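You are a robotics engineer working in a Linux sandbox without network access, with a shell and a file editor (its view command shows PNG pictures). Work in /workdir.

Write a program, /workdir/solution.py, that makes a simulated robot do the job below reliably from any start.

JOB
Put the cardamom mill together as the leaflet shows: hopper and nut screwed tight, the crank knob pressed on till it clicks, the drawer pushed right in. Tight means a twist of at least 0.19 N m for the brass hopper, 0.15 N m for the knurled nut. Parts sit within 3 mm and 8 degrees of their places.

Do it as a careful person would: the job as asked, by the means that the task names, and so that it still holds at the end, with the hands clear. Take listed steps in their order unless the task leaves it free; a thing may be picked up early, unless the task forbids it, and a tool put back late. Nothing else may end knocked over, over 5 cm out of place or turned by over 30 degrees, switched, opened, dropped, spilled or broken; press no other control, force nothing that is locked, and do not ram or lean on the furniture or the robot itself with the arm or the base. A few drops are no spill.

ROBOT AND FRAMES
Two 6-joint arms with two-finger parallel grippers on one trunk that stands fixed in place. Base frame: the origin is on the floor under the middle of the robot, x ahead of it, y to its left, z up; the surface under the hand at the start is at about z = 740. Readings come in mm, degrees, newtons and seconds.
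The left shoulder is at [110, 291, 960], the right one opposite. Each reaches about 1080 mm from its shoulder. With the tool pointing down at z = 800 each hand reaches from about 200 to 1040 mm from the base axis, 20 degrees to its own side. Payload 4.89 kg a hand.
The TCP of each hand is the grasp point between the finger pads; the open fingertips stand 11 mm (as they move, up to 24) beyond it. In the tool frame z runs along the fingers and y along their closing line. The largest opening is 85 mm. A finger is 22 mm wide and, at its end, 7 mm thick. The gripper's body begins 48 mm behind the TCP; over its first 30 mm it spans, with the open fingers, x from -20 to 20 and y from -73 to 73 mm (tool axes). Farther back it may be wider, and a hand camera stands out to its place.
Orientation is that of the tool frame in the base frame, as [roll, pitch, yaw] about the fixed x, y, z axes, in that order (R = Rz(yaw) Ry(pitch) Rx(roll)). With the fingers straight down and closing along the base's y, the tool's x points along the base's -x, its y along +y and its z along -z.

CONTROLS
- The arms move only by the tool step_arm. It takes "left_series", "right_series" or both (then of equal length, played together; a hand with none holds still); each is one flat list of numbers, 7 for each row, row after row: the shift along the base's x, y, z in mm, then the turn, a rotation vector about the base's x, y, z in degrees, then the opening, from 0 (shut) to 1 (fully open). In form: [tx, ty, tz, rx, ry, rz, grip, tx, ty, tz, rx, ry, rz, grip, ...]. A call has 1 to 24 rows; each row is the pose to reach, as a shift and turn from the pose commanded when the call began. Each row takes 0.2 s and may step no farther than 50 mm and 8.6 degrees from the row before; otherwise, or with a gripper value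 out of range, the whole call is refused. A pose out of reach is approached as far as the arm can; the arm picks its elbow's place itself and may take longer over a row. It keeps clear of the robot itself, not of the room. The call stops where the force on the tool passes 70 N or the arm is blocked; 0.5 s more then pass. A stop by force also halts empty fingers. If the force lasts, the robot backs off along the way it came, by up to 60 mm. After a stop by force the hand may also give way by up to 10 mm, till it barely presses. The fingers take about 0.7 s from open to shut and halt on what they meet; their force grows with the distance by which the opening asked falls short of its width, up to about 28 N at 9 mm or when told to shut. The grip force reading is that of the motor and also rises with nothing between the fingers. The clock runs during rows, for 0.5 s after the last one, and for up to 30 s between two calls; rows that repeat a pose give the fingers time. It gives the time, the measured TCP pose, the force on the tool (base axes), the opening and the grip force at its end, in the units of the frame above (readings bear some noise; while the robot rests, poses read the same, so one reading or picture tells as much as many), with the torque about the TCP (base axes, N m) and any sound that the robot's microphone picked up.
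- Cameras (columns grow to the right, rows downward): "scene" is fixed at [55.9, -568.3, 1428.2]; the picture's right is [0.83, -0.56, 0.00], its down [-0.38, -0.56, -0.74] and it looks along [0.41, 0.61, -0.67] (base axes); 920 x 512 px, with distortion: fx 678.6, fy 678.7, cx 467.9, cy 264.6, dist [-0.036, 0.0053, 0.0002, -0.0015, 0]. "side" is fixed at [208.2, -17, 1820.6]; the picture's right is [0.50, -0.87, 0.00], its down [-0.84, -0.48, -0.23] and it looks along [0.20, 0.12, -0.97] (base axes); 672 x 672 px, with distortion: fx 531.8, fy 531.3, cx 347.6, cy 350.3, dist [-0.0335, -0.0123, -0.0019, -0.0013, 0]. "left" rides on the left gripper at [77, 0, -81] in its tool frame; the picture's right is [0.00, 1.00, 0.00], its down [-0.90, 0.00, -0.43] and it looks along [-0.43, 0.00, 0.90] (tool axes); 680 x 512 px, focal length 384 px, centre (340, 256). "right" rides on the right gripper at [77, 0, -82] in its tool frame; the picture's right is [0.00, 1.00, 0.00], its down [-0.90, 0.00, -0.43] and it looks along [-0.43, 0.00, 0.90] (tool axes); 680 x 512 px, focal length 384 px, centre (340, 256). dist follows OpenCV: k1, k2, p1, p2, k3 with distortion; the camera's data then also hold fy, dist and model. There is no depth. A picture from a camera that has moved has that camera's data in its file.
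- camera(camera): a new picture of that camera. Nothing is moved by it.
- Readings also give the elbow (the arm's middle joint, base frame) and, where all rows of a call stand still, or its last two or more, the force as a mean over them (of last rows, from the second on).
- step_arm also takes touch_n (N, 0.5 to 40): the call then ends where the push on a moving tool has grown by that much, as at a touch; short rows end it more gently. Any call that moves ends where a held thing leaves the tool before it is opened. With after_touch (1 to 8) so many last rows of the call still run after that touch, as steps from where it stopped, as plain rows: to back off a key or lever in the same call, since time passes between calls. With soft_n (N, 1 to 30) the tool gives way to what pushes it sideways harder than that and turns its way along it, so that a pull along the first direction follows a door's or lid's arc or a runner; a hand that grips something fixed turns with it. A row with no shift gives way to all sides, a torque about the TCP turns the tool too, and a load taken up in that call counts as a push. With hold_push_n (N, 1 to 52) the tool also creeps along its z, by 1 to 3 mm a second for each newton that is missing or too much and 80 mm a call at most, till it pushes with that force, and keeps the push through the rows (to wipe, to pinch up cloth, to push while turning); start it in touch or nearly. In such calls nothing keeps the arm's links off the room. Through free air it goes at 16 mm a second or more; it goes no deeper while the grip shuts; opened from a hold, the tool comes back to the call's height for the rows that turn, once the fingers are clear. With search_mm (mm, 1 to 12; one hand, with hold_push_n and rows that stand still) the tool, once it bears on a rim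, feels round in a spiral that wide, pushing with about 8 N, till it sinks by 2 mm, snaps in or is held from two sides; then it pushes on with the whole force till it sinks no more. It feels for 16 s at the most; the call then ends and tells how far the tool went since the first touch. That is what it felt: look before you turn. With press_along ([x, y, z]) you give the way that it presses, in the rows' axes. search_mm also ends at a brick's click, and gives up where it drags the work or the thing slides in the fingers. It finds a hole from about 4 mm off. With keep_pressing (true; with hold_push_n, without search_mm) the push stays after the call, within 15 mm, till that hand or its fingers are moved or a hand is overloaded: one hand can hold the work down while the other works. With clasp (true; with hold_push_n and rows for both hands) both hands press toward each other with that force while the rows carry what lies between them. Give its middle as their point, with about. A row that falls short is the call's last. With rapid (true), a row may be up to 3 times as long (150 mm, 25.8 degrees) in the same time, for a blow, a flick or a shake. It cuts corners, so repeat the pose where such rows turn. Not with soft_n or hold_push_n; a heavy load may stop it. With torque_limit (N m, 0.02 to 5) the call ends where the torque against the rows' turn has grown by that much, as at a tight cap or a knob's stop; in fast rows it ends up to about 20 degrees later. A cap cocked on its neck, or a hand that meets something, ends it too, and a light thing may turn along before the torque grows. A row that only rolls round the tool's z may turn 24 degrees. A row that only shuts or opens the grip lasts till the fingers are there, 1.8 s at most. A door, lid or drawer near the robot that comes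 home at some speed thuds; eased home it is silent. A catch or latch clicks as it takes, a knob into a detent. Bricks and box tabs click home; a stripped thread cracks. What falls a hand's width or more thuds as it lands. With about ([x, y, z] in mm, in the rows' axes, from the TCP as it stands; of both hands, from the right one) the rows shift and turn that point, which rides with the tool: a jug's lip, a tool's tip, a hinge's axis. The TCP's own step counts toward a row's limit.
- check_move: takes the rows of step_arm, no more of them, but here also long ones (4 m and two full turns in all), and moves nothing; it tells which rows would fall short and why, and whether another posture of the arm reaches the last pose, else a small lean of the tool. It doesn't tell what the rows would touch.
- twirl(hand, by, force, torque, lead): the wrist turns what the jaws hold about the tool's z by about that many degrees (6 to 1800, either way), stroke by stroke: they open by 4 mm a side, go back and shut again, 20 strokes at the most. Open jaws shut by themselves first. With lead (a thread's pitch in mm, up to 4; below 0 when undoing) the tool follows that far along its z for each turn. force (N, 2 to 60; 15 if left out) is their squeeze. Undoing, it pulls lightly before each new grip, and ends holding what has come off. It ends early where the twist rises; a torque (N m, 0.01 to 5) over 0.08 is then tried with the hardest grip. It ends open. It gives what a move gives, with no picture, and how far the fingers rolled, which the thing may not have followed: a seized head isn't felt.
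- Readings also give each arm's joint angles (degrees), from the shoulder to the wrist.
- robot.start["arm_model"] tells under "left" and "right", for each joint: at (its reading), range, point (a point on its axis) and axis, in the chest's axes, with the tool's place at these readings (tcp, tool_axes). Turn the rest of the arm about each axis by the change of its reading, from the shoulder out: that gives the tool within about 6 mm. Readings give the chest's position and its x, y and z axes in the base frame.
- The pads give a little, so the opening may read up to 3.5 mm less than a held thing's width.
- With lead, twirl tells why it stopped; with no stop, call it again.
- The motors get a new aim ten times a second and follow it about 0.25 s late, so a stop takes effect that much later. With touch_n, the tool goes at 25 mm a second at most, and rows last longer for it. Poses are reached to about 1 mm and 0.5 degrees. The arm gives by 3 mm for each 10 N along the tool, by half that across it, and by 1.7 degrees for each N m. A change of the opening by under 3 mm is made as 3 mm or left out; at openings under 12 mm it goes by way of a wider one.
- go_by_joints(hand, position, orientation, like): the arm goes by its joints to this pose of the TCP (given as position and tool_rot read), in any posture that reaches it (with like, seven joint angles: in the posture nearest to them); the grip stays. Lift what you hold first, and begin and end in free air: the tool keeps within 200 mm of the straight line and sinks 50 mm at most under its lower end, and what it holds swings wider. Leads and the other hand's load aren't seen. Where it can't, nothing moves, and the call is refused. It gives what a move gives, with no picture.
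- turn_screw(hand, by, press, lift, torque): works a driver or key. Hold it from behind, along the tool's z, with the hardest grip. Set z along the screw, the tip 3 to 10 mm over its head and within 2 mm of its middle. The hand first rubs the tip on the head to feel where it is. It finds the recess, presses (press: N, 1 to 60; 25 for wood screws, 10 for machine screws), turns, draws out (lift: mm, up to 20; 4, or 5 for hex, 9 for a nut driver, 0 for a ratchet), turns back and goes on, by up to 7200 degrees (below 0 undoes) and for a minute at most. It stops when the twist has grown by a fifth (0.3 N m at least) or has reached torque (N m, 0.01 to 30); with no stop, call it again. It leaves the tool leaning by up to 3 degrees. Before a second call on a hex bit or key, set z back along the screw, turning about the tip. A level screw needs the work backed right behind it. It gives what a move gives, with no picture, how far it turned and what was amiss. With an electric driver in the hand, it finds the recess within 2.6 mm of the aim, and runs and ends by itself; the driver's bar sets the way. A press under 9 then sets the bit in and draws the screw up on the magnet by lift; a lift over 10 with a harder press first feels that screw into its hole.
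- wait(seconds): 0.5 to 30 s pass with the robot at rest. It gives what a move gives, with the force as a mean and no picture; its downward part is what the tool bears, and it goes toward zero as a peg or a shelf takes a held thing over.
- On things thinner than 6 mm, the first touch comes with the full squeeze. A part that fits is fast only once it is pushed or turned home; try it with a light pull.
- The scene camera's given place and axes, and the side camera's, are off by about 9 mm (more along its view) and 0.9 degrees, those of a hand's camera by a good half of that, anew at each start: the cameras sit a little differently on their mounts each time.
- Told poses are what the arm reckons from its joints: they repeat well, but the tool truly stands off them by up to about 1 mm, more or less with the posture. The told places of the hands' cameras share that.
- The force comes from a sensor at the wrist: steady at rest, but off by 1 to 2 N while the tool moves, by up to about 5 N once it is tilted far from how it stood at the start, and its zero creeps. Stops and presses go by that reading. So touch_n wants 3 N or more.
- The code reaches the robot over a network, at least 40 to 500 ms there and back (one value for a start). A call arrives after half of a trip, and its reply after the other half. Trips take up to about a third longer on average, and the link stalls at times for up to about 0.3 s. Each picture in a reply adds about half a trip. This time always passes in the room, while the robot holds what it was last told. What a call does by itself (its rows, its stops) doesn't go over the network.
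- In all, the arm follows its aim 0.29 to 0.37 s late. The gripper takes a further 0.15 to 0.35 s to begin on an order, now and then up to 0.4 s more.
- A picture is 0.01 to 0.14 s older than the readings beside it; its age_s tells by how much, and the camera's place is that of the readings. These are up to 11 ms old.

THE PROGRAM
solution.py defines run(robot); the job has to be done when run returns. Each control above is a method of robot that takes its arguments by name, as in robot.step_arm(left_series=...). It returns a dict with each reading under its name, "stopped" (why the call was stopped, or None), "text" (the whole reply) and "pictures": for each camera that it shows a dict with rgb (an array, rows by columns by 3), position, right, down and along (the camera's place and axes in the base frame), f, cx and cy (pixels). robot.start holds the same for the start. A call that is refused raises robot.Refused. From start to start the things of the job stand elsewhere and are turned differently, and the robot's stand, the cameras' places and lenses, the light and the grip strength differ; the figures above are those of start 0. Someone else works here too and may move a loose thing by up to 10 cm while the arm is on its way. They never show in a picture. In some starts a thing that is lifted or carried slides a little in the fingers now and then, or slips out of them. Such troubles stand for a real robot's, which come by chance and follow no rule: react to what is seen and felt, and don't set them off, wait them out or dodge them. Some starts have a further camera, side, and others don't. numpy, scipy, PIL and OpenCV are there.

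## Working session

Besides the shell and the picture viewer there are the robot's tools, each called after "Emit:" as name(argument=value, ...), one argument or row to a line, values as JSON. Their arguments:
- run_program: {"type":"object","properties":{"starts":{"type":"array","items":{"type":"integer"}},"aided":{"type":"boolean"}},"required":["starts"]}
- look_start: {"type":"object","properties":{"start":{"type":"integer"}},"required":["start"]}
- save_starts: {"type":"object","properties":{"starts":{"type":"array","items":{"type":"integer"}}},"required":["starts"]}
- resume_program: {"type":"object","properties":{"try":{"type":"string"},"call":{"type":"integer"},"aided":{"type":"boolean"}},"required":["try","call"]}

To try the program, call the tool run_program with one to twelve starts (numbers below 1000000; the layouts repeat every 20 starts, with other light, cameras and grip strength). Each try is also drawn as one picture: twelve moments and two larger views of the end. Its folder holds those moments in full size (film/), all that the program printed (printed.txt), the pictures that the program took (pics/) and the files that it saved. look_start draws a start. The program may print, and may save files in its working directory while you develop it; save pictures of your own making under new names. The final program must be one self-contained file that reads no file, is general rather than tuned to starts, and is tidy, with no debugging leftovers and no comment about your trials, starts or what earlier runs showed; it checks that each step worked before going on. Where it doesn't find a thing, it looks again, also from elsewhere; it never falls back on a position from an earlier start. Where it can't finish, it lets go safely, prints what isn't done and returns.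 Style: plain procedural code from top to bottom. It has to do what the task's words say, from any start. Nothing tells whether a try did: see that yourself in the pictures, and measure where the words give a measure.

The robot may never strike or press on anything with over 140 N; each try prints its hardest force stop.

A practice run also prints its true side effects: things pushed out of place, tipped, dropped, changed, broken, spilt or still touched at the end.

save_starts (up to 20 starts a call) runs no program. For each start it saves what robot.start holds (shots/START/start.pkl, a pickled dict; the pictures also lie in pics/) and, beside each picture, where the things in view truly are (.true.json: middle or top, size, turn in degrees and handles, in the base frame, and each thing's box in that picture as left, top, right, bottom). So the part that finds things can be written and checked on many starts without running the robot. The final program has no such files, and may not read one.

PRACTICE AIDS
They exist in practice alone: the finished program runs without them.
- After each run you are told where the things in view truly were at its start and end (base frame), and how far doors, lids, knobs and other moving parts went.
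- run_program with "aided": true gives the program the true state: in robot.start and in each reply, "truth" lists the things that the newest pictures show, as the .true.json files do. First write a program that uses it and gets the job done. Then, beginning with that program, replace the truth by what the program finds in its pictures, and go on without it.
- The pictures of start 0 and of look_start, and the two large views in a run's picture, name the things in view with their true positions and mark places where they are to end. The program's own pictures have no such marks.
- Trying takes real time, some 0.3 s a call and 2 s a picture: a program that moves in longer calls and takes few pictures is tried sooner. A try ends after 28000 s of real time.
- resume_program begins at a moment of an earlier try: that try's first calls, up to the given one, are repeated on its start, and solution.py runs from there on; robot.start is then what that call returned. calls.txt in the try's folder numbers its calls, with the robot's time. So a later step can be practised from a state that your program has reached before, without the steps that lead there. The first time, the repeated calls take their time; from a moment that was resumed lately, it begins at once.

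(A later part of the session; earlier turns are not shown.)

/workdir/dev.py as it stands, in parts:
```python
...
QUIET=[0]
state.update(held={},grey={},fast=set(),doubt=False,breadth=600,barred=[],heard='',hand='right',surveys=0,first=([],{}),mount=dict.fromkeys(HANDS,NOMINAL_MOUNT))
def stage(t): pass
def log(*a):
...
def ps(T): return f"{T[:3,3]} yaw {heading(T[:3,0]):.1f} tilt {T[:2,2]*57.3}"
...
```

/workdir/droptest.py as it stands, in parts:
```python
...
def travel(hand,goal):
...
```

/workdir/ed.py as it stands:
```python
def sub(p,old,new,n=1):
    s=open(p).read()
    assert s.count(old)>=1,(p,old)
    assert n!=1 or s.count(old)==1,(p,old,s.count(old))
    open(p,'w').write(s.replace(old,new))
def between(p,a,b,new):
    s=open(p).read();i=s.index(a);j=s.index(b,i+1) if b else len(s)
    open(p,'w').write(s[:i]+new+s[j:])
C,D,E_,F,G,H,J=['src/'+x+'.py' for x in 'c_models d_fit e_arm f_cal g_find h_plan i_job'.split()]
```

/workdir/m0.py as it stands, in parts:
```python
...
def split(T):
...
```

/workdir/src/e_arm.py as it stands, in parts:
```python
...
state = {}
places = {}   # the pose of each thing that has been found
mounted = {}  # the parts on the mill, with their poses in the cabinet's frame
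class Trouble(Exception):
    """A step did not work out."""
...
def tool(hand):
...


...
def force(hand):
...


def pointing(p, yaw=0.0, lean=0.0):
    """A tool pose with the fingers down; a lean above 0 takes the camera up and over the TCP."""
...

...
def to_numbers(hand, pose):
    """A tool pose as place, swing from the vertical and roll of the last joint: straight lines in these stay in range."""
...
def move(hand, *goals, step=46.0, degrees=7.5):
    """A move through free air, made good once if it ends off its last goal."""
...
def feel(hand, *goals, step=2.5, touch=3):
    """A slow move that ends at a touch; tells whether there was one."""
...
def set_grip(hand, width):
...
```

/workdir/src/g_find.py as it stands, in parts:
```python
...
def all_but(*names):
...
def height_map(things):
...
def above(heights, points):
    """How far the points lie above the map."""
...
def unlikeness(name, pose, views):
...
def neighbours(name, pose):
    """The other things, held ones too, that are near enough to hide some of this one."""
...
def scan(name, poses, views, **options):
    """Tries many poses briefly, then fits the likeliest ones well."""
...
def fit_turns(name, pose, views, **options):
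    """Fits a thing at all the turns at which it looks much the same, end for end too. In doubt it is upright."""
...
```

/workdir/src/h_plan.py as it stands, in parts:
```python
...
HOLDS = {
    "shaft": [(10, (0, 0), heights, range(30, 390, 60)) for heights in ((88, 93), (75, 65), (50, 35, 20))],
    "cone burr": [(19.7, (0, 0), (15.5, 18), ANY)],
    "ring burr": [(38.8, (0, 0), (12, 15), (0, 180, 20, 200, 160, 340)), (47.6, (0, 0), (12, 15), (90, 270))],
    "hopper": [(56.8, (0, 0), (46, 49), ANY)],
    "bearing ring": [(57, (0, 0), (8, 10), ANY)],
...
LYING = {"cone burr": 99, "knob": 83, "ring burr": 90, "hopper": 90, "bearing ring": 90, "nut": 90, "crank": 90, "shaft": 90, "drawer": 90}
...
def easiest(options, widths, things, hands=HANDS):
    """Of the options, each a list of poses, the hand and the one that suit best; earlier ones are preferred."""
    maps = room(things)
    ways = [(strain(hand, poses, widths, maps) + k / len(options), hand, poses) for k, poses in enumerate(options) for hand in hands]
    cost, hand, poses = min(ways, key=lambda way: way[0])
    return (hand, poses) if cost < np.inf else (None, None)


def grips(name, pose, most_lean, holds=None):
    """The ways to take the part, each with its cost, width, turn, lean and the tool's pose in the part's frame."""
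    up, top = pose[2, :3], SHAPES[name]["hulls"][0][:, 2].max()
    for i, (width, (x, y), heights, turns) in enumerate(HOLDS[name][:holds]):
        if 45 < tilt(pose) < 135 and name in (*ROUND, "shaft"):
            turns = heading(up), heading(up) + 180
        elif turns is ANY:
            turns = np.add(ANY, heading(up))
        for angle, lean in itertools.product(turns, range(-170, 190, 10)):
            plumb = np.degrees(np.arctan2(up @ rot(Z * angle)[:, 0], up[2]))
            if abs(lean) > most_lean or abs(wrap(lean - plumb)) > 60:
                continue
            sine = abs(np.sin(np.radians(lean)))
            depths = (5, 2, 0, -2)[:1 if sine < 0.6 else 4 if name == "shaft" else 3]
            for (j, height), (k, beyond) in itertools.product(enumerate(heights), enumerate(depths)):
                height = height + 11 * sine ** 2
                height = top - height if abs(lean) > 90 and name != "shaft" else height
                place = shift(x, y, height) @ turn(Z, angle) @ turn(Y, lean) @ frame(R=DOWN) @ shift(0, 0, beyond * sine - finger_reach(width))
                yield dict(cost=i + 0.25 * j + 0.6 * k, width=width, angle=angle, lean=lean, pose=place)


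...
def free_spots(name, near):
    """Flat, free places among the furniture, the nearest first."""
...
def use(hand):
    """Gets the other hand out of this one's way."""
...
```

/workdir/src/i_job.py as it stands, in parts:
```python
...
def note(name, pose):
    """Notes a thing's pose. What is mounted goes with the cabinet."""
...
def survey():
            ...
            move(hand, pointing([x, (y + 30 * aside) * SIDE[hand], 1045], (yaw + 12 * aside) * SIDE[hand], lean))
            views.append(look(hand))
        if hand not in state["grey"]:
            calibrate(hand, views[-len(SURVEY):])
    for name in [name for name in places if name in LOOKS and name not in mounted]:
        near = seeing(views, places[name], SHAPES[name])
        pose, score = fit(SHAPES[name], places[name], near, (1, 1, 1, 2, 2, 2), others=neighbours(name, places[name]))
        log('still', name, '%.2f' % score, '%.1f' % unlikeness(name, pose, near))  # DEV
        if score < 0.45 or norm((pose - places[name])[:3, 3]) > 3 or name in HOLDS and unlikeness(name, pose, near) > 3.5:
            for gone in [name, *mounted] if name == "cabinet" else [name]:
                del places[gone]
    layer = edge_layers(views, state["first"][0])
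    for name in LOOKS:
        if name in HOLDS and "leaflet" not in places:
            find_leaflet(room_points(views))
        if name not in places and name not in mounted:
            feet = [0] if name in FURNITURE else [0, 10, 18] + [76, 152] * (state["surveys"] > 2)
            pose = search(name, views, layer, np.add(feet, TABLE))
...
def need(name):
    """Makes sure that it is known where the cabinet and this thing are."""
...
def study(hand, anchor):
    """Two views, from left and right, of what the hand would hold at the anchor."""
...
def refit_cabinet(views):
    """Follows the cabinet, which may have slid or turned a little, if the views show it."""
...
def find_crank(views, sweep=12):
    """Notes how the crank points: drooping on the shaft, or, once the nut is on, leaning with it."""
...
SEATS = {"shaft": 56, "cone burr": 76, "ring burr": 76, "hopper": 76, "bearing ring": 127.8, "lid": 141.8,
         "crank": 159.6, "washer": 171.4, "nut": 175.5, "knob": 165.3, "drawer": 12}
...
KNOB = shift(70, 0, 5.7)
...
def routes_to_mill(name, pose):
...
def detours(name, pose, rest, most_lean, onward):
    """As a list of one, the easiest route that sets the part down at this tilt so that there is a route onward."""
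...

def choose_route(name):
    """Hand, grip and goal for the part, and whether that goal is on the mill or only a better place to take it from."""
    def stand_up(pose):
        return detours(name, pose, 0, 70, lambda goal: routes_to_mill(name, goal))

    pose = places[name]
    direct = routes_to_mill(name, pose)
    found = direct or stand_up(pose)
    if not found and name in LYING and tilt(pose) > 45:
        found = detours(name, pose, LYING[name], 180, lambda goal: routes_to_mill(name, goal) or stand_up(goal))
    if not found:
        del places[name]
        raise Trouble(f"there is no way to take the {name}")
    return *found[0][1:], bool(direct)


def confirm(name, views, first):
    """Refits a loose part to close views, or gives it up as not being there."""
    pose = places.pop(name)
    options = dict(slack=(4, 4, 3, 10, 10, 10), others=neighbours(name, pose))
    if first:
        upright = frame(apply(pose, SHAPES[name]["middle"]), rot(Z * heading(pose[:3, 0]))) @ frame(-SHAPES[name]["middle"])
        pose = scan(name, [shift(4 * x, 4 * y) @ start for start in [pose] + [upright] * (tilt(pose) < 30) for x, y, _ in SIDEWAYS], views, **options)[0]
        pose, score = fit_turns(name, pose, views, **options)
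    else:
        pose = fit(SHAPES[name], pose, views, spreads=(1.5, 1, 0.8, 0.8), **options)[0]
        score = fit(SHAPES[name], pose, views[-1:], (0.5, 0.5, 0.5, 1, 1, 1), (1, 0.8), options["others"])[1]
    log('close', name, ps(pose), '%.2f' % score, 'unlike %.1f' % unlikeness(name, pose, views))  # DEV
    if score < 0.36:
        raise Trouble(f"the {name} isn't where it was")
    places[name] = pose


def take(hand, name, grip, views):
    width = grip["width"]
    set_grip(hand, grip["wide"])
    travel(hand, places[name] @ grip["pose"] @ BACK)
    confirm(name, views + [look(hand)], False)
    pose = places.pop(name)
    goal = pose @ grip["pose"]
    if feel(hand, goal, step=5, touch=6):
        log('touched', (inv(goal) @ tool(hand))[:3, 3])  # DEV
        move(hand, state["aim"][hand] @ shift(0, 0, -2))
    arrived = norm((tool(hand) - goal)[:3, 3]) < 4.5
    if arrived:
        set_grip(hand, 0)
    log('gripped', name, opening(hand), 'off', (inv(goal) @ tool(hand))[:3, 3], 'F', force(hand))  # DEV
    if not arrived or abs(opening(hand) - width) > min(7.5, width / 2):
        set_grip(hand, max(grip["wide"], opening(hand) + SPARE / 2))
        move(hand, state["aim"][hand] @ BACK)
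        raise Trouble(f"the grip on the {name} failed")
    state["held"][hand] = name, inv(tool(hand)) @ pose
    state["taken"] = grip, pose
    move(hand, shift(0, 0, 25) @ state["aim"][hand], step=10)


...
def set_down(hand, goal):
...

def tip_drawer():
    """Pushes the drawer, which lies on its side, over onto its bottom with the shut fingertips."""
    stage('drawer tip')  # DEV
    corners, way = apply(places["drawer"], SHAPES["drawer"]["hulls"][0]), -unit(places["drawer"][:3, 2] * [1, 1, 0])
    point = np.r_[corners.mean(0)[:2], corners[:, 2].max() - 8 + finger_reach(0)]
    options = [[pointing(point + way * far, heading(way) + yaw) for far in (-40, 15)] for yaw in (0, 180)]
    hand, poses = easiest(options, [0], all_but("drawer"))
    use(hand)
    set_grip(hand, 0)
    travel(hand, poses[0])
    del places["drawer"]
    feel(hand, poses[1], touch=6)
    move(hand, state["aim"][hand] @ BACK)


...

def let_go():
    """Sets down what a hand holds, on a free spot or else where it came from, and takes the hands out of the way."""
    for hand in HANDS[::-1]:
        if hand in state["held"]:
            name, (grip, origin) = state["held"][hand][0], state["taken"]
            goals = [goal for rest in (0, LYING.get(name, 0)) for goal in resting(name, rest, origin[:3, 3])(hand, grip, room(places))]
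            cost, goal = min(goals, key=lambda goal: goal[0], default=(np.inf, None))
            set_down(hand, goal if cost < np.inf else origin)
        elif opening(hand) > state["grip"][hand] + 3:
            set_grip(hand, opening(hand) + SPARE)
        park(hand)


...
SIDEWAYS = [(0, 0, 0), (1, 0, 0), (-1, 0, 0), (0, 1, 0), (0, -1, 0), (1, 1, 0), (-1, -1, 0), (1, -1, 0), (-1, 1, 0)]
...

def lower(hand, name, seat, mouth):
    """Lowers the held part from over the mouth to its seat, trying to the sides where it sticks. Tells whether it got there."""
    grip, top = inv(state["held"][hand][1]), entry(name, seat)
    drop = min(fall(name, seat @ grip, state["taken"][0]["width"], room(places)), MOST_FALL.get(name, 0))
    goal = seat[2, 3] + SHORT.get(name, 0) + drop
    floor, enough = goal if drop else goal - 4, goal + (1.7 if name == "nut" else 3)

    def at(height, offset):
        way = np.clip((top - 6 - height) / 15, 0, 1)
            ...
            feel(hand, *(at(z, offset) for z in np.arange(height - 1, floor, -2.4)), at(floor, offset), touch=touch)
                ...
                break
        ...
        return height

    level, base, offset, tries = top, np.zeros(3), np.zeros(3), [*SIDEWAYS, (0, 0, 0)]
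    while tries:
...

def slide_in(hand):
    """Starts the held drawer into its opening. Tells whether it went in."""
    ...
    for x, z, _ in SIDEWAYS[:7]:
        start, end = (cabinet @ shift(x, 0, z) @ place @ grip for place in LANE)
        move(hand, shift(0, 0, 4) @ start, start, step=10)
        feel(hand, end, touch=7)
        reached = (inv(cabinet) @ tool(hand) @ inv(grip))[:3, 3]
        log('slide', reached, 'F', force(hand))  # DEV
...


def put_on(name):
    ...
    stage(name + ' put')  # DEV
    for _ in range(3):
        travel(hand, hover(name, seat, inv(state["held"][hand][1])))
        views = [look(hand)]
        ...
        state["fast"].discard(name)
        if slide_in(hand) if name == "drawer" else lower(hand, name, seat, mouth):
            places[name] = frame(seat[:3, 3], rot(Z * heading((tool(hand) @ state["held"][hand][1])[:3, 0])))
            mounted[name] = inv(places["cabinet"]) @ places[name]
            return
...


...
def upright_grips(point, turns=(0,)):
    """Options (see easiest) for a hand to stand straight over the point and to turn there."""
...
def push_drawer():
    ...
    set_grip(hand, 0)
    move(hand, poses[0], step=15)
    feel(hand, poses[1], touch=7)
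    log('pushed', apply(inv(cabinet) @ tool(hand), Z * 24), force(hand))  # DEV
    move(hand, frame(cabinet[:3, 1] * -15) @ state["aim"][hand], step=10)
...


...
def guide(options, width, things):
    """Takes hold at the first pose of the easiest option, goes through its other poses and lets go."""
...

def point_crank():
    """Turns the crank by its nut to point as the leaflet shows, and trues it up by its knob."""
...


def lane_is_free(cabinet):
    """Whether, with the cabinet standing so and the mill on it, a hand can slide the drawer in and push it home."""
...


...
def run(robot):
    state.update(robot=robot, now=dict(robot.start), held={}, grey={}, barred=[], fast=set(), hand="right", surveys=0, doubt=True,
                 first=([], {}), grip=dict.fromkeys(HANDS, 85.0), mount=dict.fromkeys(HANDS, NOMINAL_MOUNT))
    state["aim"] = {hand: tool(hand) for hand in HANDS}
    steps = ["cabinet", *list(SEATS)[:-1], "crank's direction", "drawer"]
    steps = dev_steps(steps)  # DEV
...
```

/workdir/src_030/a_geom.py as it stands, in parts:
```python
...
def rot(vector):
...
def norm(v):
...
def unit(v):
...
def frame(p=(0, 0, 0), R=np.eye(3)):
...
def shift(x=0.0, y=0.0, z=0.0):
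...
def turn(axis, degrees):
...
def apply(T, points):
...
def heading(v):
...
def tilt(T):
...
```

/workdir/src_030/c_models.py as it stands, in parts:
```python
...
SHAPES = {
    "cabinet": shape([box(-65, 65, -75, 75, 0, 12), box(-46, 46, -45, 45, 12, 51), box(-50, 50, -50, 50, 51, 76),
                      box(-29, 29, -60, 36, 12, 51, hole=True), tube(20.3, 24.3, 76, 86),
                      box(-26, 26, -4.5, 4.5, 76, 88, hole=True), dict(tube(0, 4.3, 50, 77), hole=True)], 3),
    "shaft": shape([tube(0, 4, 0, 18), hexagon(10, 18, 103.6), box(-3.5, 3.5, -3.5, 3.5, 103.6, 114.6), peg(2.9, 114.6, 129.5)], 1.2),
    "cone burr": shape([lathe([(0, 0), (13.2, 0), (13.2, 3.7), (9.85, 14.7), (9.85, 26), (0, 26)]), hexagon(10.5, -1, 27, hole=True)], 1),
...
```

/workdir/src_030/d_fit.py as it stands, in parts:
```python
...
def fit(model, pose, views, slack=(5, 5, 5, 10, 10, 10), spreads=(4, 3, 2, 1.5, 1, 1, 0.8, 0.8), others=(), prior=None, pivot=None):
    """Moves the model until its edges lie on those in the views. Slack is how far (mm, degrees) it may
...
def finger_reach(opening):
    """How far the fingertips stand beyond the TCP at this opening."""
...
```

```bash
cd /workdir && cat > p36.py <<'E'
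from ed import *
sub(H,'''            sine = abs(np.sin(np.radians(lean)))
            depths = (5, 2, 0, -2)[:1 if sine < 0.6 else 4 if name == "shaft" else 3]
''','''            sine, cosine = abs(np.sin(np.radians(lean))), abs(np.cos(np.radians(lean)))
            # How far the fingertips go past the part's axis; at least their corners have to get there.
            depths = [depth for depth in (5, 2, 0, -2)[:1 if sine < 0.6 else 4 if name == "shaft" else 3]
                      if depth * sine ** 2 + 11 * cosine > 1.8]
''')
sub(J,'''        if score < 0.45 or norm((pose - places[name])[:3, 3]) > 3 or name in HOLDS and unlikeness(name, pose, near) > 3.5:
''','''        if score < 0.38 or norm((pose - places[name])[:2, 3]) > 3 or name in HOLDS and unlikeness(name, pose, near) > 3.5:
''')
between(J,'def choose_route','def take','''def choose_route(name):
    """Hand, grip and goal for the part, and whether that goal is on the mill or only a better place to take it from.
    None if there is no way."""
    def stand_up(pose):
        return detours(name, pose, 0, 70, lambda goal: routes_to_mill(name, goal))

    pose = places[name]
    direct = routes_to_mill(name, pose)
    found = direct or stand_up(pose)
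    if not found and name in LYING and tilt(pose) > 45:
        found = detours(name, pose, LYING[name], 180, lambda goal: routes_to_mill(name, goal) or stand_up(goal))
    return (*found[0][1:], bool(direct)) if found else None


def confirm(name, views, first):
    """Refits a loose part to close views, or gives it up as not being there."""
    model, pose = SHAPES[name], places.pop(name)
    options = dict(slack=(4, 4, 3, 10, 10, 10), others=neighbours(name, pose))
    if first:
        starts = [pose]
        if tilt(pose) < 30:
            starts.append(frame(apply(pose, model["middle"]), rot(Z * heading(pose[:3, 0]))) @ frame(-model["middle"]))
        gap = above(height_map(places), apply(starts[-1], model["corners"])).min()
        if 2 < abs(gap) < 9:
            starts.append(shift(0, 0, -gap) @ starts[-1])
        pose = scan(name, [shift(4 * x, 4 * y) @ start for start in starts for x, y, _ in SIDEWAYS], views, **options)[0]
        pose, score = fit_turns(name, pose, views, **options)
    else:
        pose = fit(model, pose, views, spreads=(1.5, 1, 0.8, 0.8), **options)[0]
        score = fit(model, pose, views[-1:], (0.5, 0.5, 0.5, 1, 1, 1), (1, 0.8), options["others"])[1]
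    log('close', name, ps(pose), '%.2f' % score, 'unlike %.1f' % unlikeness(name, pose, views))  # DEV
    if score < 0.36:
        raise Trouble(f"the {name} isn't where it was")
    places[name] = pose


''')
between(J,'def tip_drawer','def let_go','''def nudges(name):
    """Options (see easiest) for the shut fingertips to push a loose part a little way toward a free spot.
    A drawer that lies on its side they push over onto its bottom."""
    pose, heights = places[name], height_map(all_but(name))
    corners, middle = apply(pose, SHAPES[name]["corners"]), apply(pose, SHAPES[name]["middle"])
    low, high = corners[:, 2].min(), corners[:, 2].max()
    if name == "drawer" and abs(pose[2, 0]) > 0.7:
        yaws, levels = [heading(-pose[:3, 2])], [high - 8]
    else:
        yaws = [heading(spot - middle) + aside for aside in (0, 20, -20, 40, -40) for spot in free_spots(name, middle)]
        levels = [level for level in (low + 2.5, low + 12) if level < high - 1]
    for yaw, level, angle in itertools.product(yaws, levels, (0, 180, 90, 270)):
        way, (along, across, _) = rot(Z * yaw) @ X, ((corners - middle) @ rot(Z * yaw)).T
        touch = np.r_[middle[:2], level + finger_reach(0)] + way * along[abs(across) < 11].min(initial=0)
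        if min(above(heights, corners + way * far).min() for far in (15, 30, 45)) > -3:
            yield [pointing(touch + way * far, yaw + angle) for far in (-19, 5, 30)]


def nudge(name):
    """Pushes a part that no hand can take, if there is room for that."""
    stage(name + ' nudge')  # DEV
    hand, poses = easiest(list(nudges(name)), [0], all_but(name))
    if hand:
        use(hand)
        set_grip(hand, 0)
        travel(hand, shift(0, 0, 40) @ poses[0])
        feel(hand, *poses, step=5, touch=6)
        log('nudged', (tool(hand) - poses[-1])[:3, 3], force(hand))  # DEV
        move(hand, shift(0, 0, 40) @ state["aim"][hand])


def fetch(name):
    """Takes the part in a grip that suits the mill, setting it down another way first if need be. Gives hand and seat."""
    for _ in range(4):
        need(name)
        stage(name + ' pick')  # DEV
        route = choose_route(name)
        if route:
            use(route[0])
            views = study(route[0], places[name] @ route[1]["pose"])
            confirm(name, views, True)
            route = choose_route(name)
        if not route:
            # The first time it may only have been seen wrongly, so it is just looked for anew.
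            if name in state["stuck"]:
                nudge(name)
            state["stuck"].add(name)
            del places[name]
            raise Trouble(f"there is no way to take the {name} as it lies")
        hand, grip, goal, direct = route
        log('route', name, hand, direct, 'pick', to_numbers(hand, places[name] @ grip['pose']), 'place', to_numbers(hand, goal @ grip['pose']), grip['cost'])  # DEV
        use(hand)
        take(hand, name, grip, views)
        if direct:
            return hand, goal
        set_down(hand, goal)
    raise Trouble(f"the {name} won't lie so that it can be mounted")


''')
sub(H,'''    cost, hand, poses = min(ways, key=lambda way: way[0])
''','''    cost, hand, poses = min(ways, key=lambda way: way[0], default=(np.inf, None, None))
''')
sub(J,'fast=set(), hand="right"','fast=set(), stuck=set(), hand="right"')
sub('dev.py','fast=set(),','fast=set(),stuck=set(),')
# lower: wider on later attempts
sub(J,'def lower(hand, name, seat, mouth):','def lower(hand, name, seat, mouth, spread):')
sub(J,'''np.zeros(3), np.zeros(3), [*SIDEWAYS, (0, 0, 0)]''','''np.zeros(3), np.zeros(3), [*np.multiply(SIDEWAYS, spread), (0, 0, 0)]''')
sub(J,'''    for _ in range(3):
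        travel(hand, hover''','''    for spread in (1, 2, 1.5):
        travel(hand, hover''')
sub(J,'''        if slide_in(hand) if name == "drawer" else lower(hand, name, seat, mouth):
            places[name] = frame(seat[:3, 3], rot(Z * heading((tool(hand) @ state["held"][hand][1])[:3, 0])))
''','''        went = slide_in(hand, spread) if name == "drawer" else lower(hand, name, seat, mouth, spread)
        if went:
            pose = tool(hand) @ state["held"][hand][1]
            places[name] = frame((pose if name == "drawer" else seat)[:3, 3], rot(Z * heading(pose[:3, 0])))
''')
sub(J,'def slide_in(hand):','def slide_in(hand, spread):')
sub(J,'''cabinet @ shift(x, 0, z) @ place''','''cabinet @ shift(x * spread, 0, z) @ place''')
sub(J,'''        feel(hand, end, touch=7)
''','''        feel(hand, end, touch=6)
''')
sub(J,'''    move(hand, poses[0], step=15)
    feel(hand, poses[1], touch=7)
''','''    if not feel(hand, poses[0], step=5, touch=5):
        feel(hand, poses[1], touch=7)
''')
between(J,'def point_crank','def lane_is_free','''def view_crank():
    """Looks from above at the cabinet, the crank and its knob."""
    hand, poses = easiest(upright_grips(apply(places["cabinet"] @ mounted["crank"], [30, 0, 55])), [0], {})
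    use(hand)
    views = study(hand, poses[0])
    refit_cabinet(views)
    find_crank(views)
    note("knob", scan("knob", [places["knob"]], views, slack=(1, 1, 1, 1, 1, 5))[0])


def point_crank():
    """Turns the crank by its nut to point as the leaflet shows, and trues it up by its knob."""
    stage('crank turn')  # DEV
    need("cabinet")
    level = shift(0, 0, SEATS["crank"])
    for allowed in (1.3, 1.3, 1.4, 1.7, 2.2, 3.5):
        view_crank()
        cabinet = places["cabinet"]
        angle, miss = -heading(mounted["knob"][:3, 3]), (mounted["knob"] - KNOB)[:2, 3]
        log('crank off by %.1f' % angle, miss)  # DEV
        if norm(miss * [0.6, 1]) < allowed:
            return
        # The crank's weight leans the shaft in its play, so the hand sets it a little the other way.
        if norm(miss) > 7:
            point = apply(cabinet, [-1, 0, SEATS["nut"] + 5 + finger_reach(25.6)])
            guide(upright_grips(point, (0, angle / 2, angle)), 25.6, all_but("nut"))
        else:
            point = apply(cabinet @ level @ KNOB, [-1.5, 0, 20 + finger_reach(28)])
            guide([[pointing(point, heading(cabinet[:2, :2] @ miss) + side)] for side in (90, -90)], 28, all_but("knob"))
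        note("crank", places["cabinet"] @ level)
        note("knob", places["crank"] @ KNOB)
    raise Trouble("the crank won't stay as it should")


''')
sub(J,'''"crank's direction", "drawer"]''','''"crank's direction", "drawer", "last check of the crank"]''')
E
python3 p36.py; cat > /tmp/t.py <<'E'
from dev import *
QUIET[0]=1
for d,name,T in (('runs/031_start134','nut',frame([520,-126,755])@turn(X,180)),('runs/031_start123','shaft',None),('runs/030_start90','drawer',frame([337,145.8,768])@turn(Z,-100.3)@turn(Y,90)),('runs/030_start96','drawer',frame([362.7,-26.8,768])@turn(Z,-147)@turn(Y,90))):
    fs=sorted(glob.glob(d+'/v*.pkl'));n=int(fs[-1].split('/v')[-1][:3])
    v=views(d,nums=[n])[0];places.clear();places.update(v['places']);mounted.clear();mounted.update(v['mounted']);SHAPES['leaflet']=v['leaflet']
    if T is None: T=views(d,nums=[148])[0]['places']['shaft']
    places[name]=T;t0=time.time();print(name,ps(T),choose_route(name) is not None,'%.0fs'%(time.time()-t0))
    o=list(nudges(name));h,p=easiest(o,[0],all_but(name));print(len(o),h,[q[:3,3] for q in p] if h else None,'%.0fs'%(time.time()-t0))
    if h and name!='drawer':
        for k in range(3):
            places[name]=frame(unit((p[2]-p[0])[:3,3])*39)@places[name];r=choose_route(name);print('  after',places[name][:3,3],r is not None)
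            if r: break
            o=list(nudges(name));h,p=easiest(o,[0],all_but(name))
            if not h: break
E
python3 /tmp/t.py
```

```text
nut [ 520. -126.  755.] yaw 0.0 tilt [ 0. -0.] True 2s
136 right [array([ 520. , -157.8,  776. ]), array([ 520. , -133.8,  776. ]), array([ 520. , -108.8,  776. ])] 3s
  after [520. -87. 755.] True
shaft [ 682.63 -134.99  745.07] yaw -105.3 tilt [-55.3   15.02] False 1s
16 None None 1s
drawer [337.  145.8 768. ] yaw -100.3 tilt [-10.25 -56.38] False 0s
0 None None 0s
drawer [362.7 -26.8 768. ] yaw -147.0 tilt [-48.06 -31.21] False 0s
4 right [array([312.51, -48.66, 812.  ]), array([332.64, -35.59, 812.  ]), array([353.6 , -21.98, 812.  ])] 0s
```

```bash
cd /workdir && ls && wc -l src/* && cat build.py
```

```text
bad1.pkl
bad2.pkl
bad3.pkl
build.py
cal.py
cal20.pkl
cal20b.pkl
chk.py
ck_cone.pkl
ck_crank.pkl
ck_crank_down.pkl
ck_drawer.pkl
ck_drawer2.pkl
ck_fork.pkl
ck_hopper_on.pkl
ck_knob.pkl
ck_lid.pkl
ck_nut.pkl
ck_nut_on.pkl
ck_ring.pkl
ck_shaft.pkl
dev.py
devhooks.py
dims.py
droptest.py
ed.py
geo.py
lib0.py
m0.py
mont.py
mount0.pkl
o0.txt
o1.txt
o2.txt
p31.py
p32.py
p33.py
p34.py
p35.py
p36.py
pics
places0.pkl
places1.pkl
places10.pkl
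places11.pkl
places12.pkl
places13.pkl
places14.pkl
places15.pkl
places16.pkl
places17.pkl
places18.pkl
places19.pkl
places2.pkl
places3.pkl
places4.pkl
places5.pkl
places6.pkl
places7.pkl
places8.pkl
places9.pkl
runs
shots
show.py
solution.py
src
src_027
src_028
src_030
src_old
start0
sumlog.py
t1.py
t10.py
t11.py
t11b.py
t12.py
t13.py
t14.py
t15.py
t16.py
t17.py
t18.py
t19.py
t2.py
t20.py
t3.py
t4.py
t5.py
t6.py
t7.py
t8.py
t9.py
tru.py
v
x0.py
x1.py
x10.py
x11.py
x12.py
x13.py
x2.py
x3.py
x4.py
x5.py
x6.py
x7.py
x8.py
x9.py
y1.py
   61 src/a_geom.py
  125 src/b_shape.py
   32 src/c_models.py
  116 src/d_fit.py
  130 src/e_arm.py
   84 src/f_cal.py
  244 src/g_find.py
  207 src/h_plan.py
  769 src/i_job.py
 1768 total
import sys,glob,re
head='import functools\nimport itertools\nimport re\n\nimport cv2\nimport numpy as np\nfrom scipy.spatial.transform import Rotation\n\n'
parts=[open(f).read() for f in sorted(glob.glob('src/*.py'))]
s=head+'\n\n'.join(parts)
if sys.argv[1:]==['final']:
    s=open('doc.txt').read()+''.join(l for l in s.splitlines(True) if not l.rstrip().endswith('# DEV'))
else:
    s+='\n\n'+open('devhooks.py').read()+'\n'+''.join(open(f).read() for f in sys.argv[1:])
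open('solution.py','w').write(s)
```

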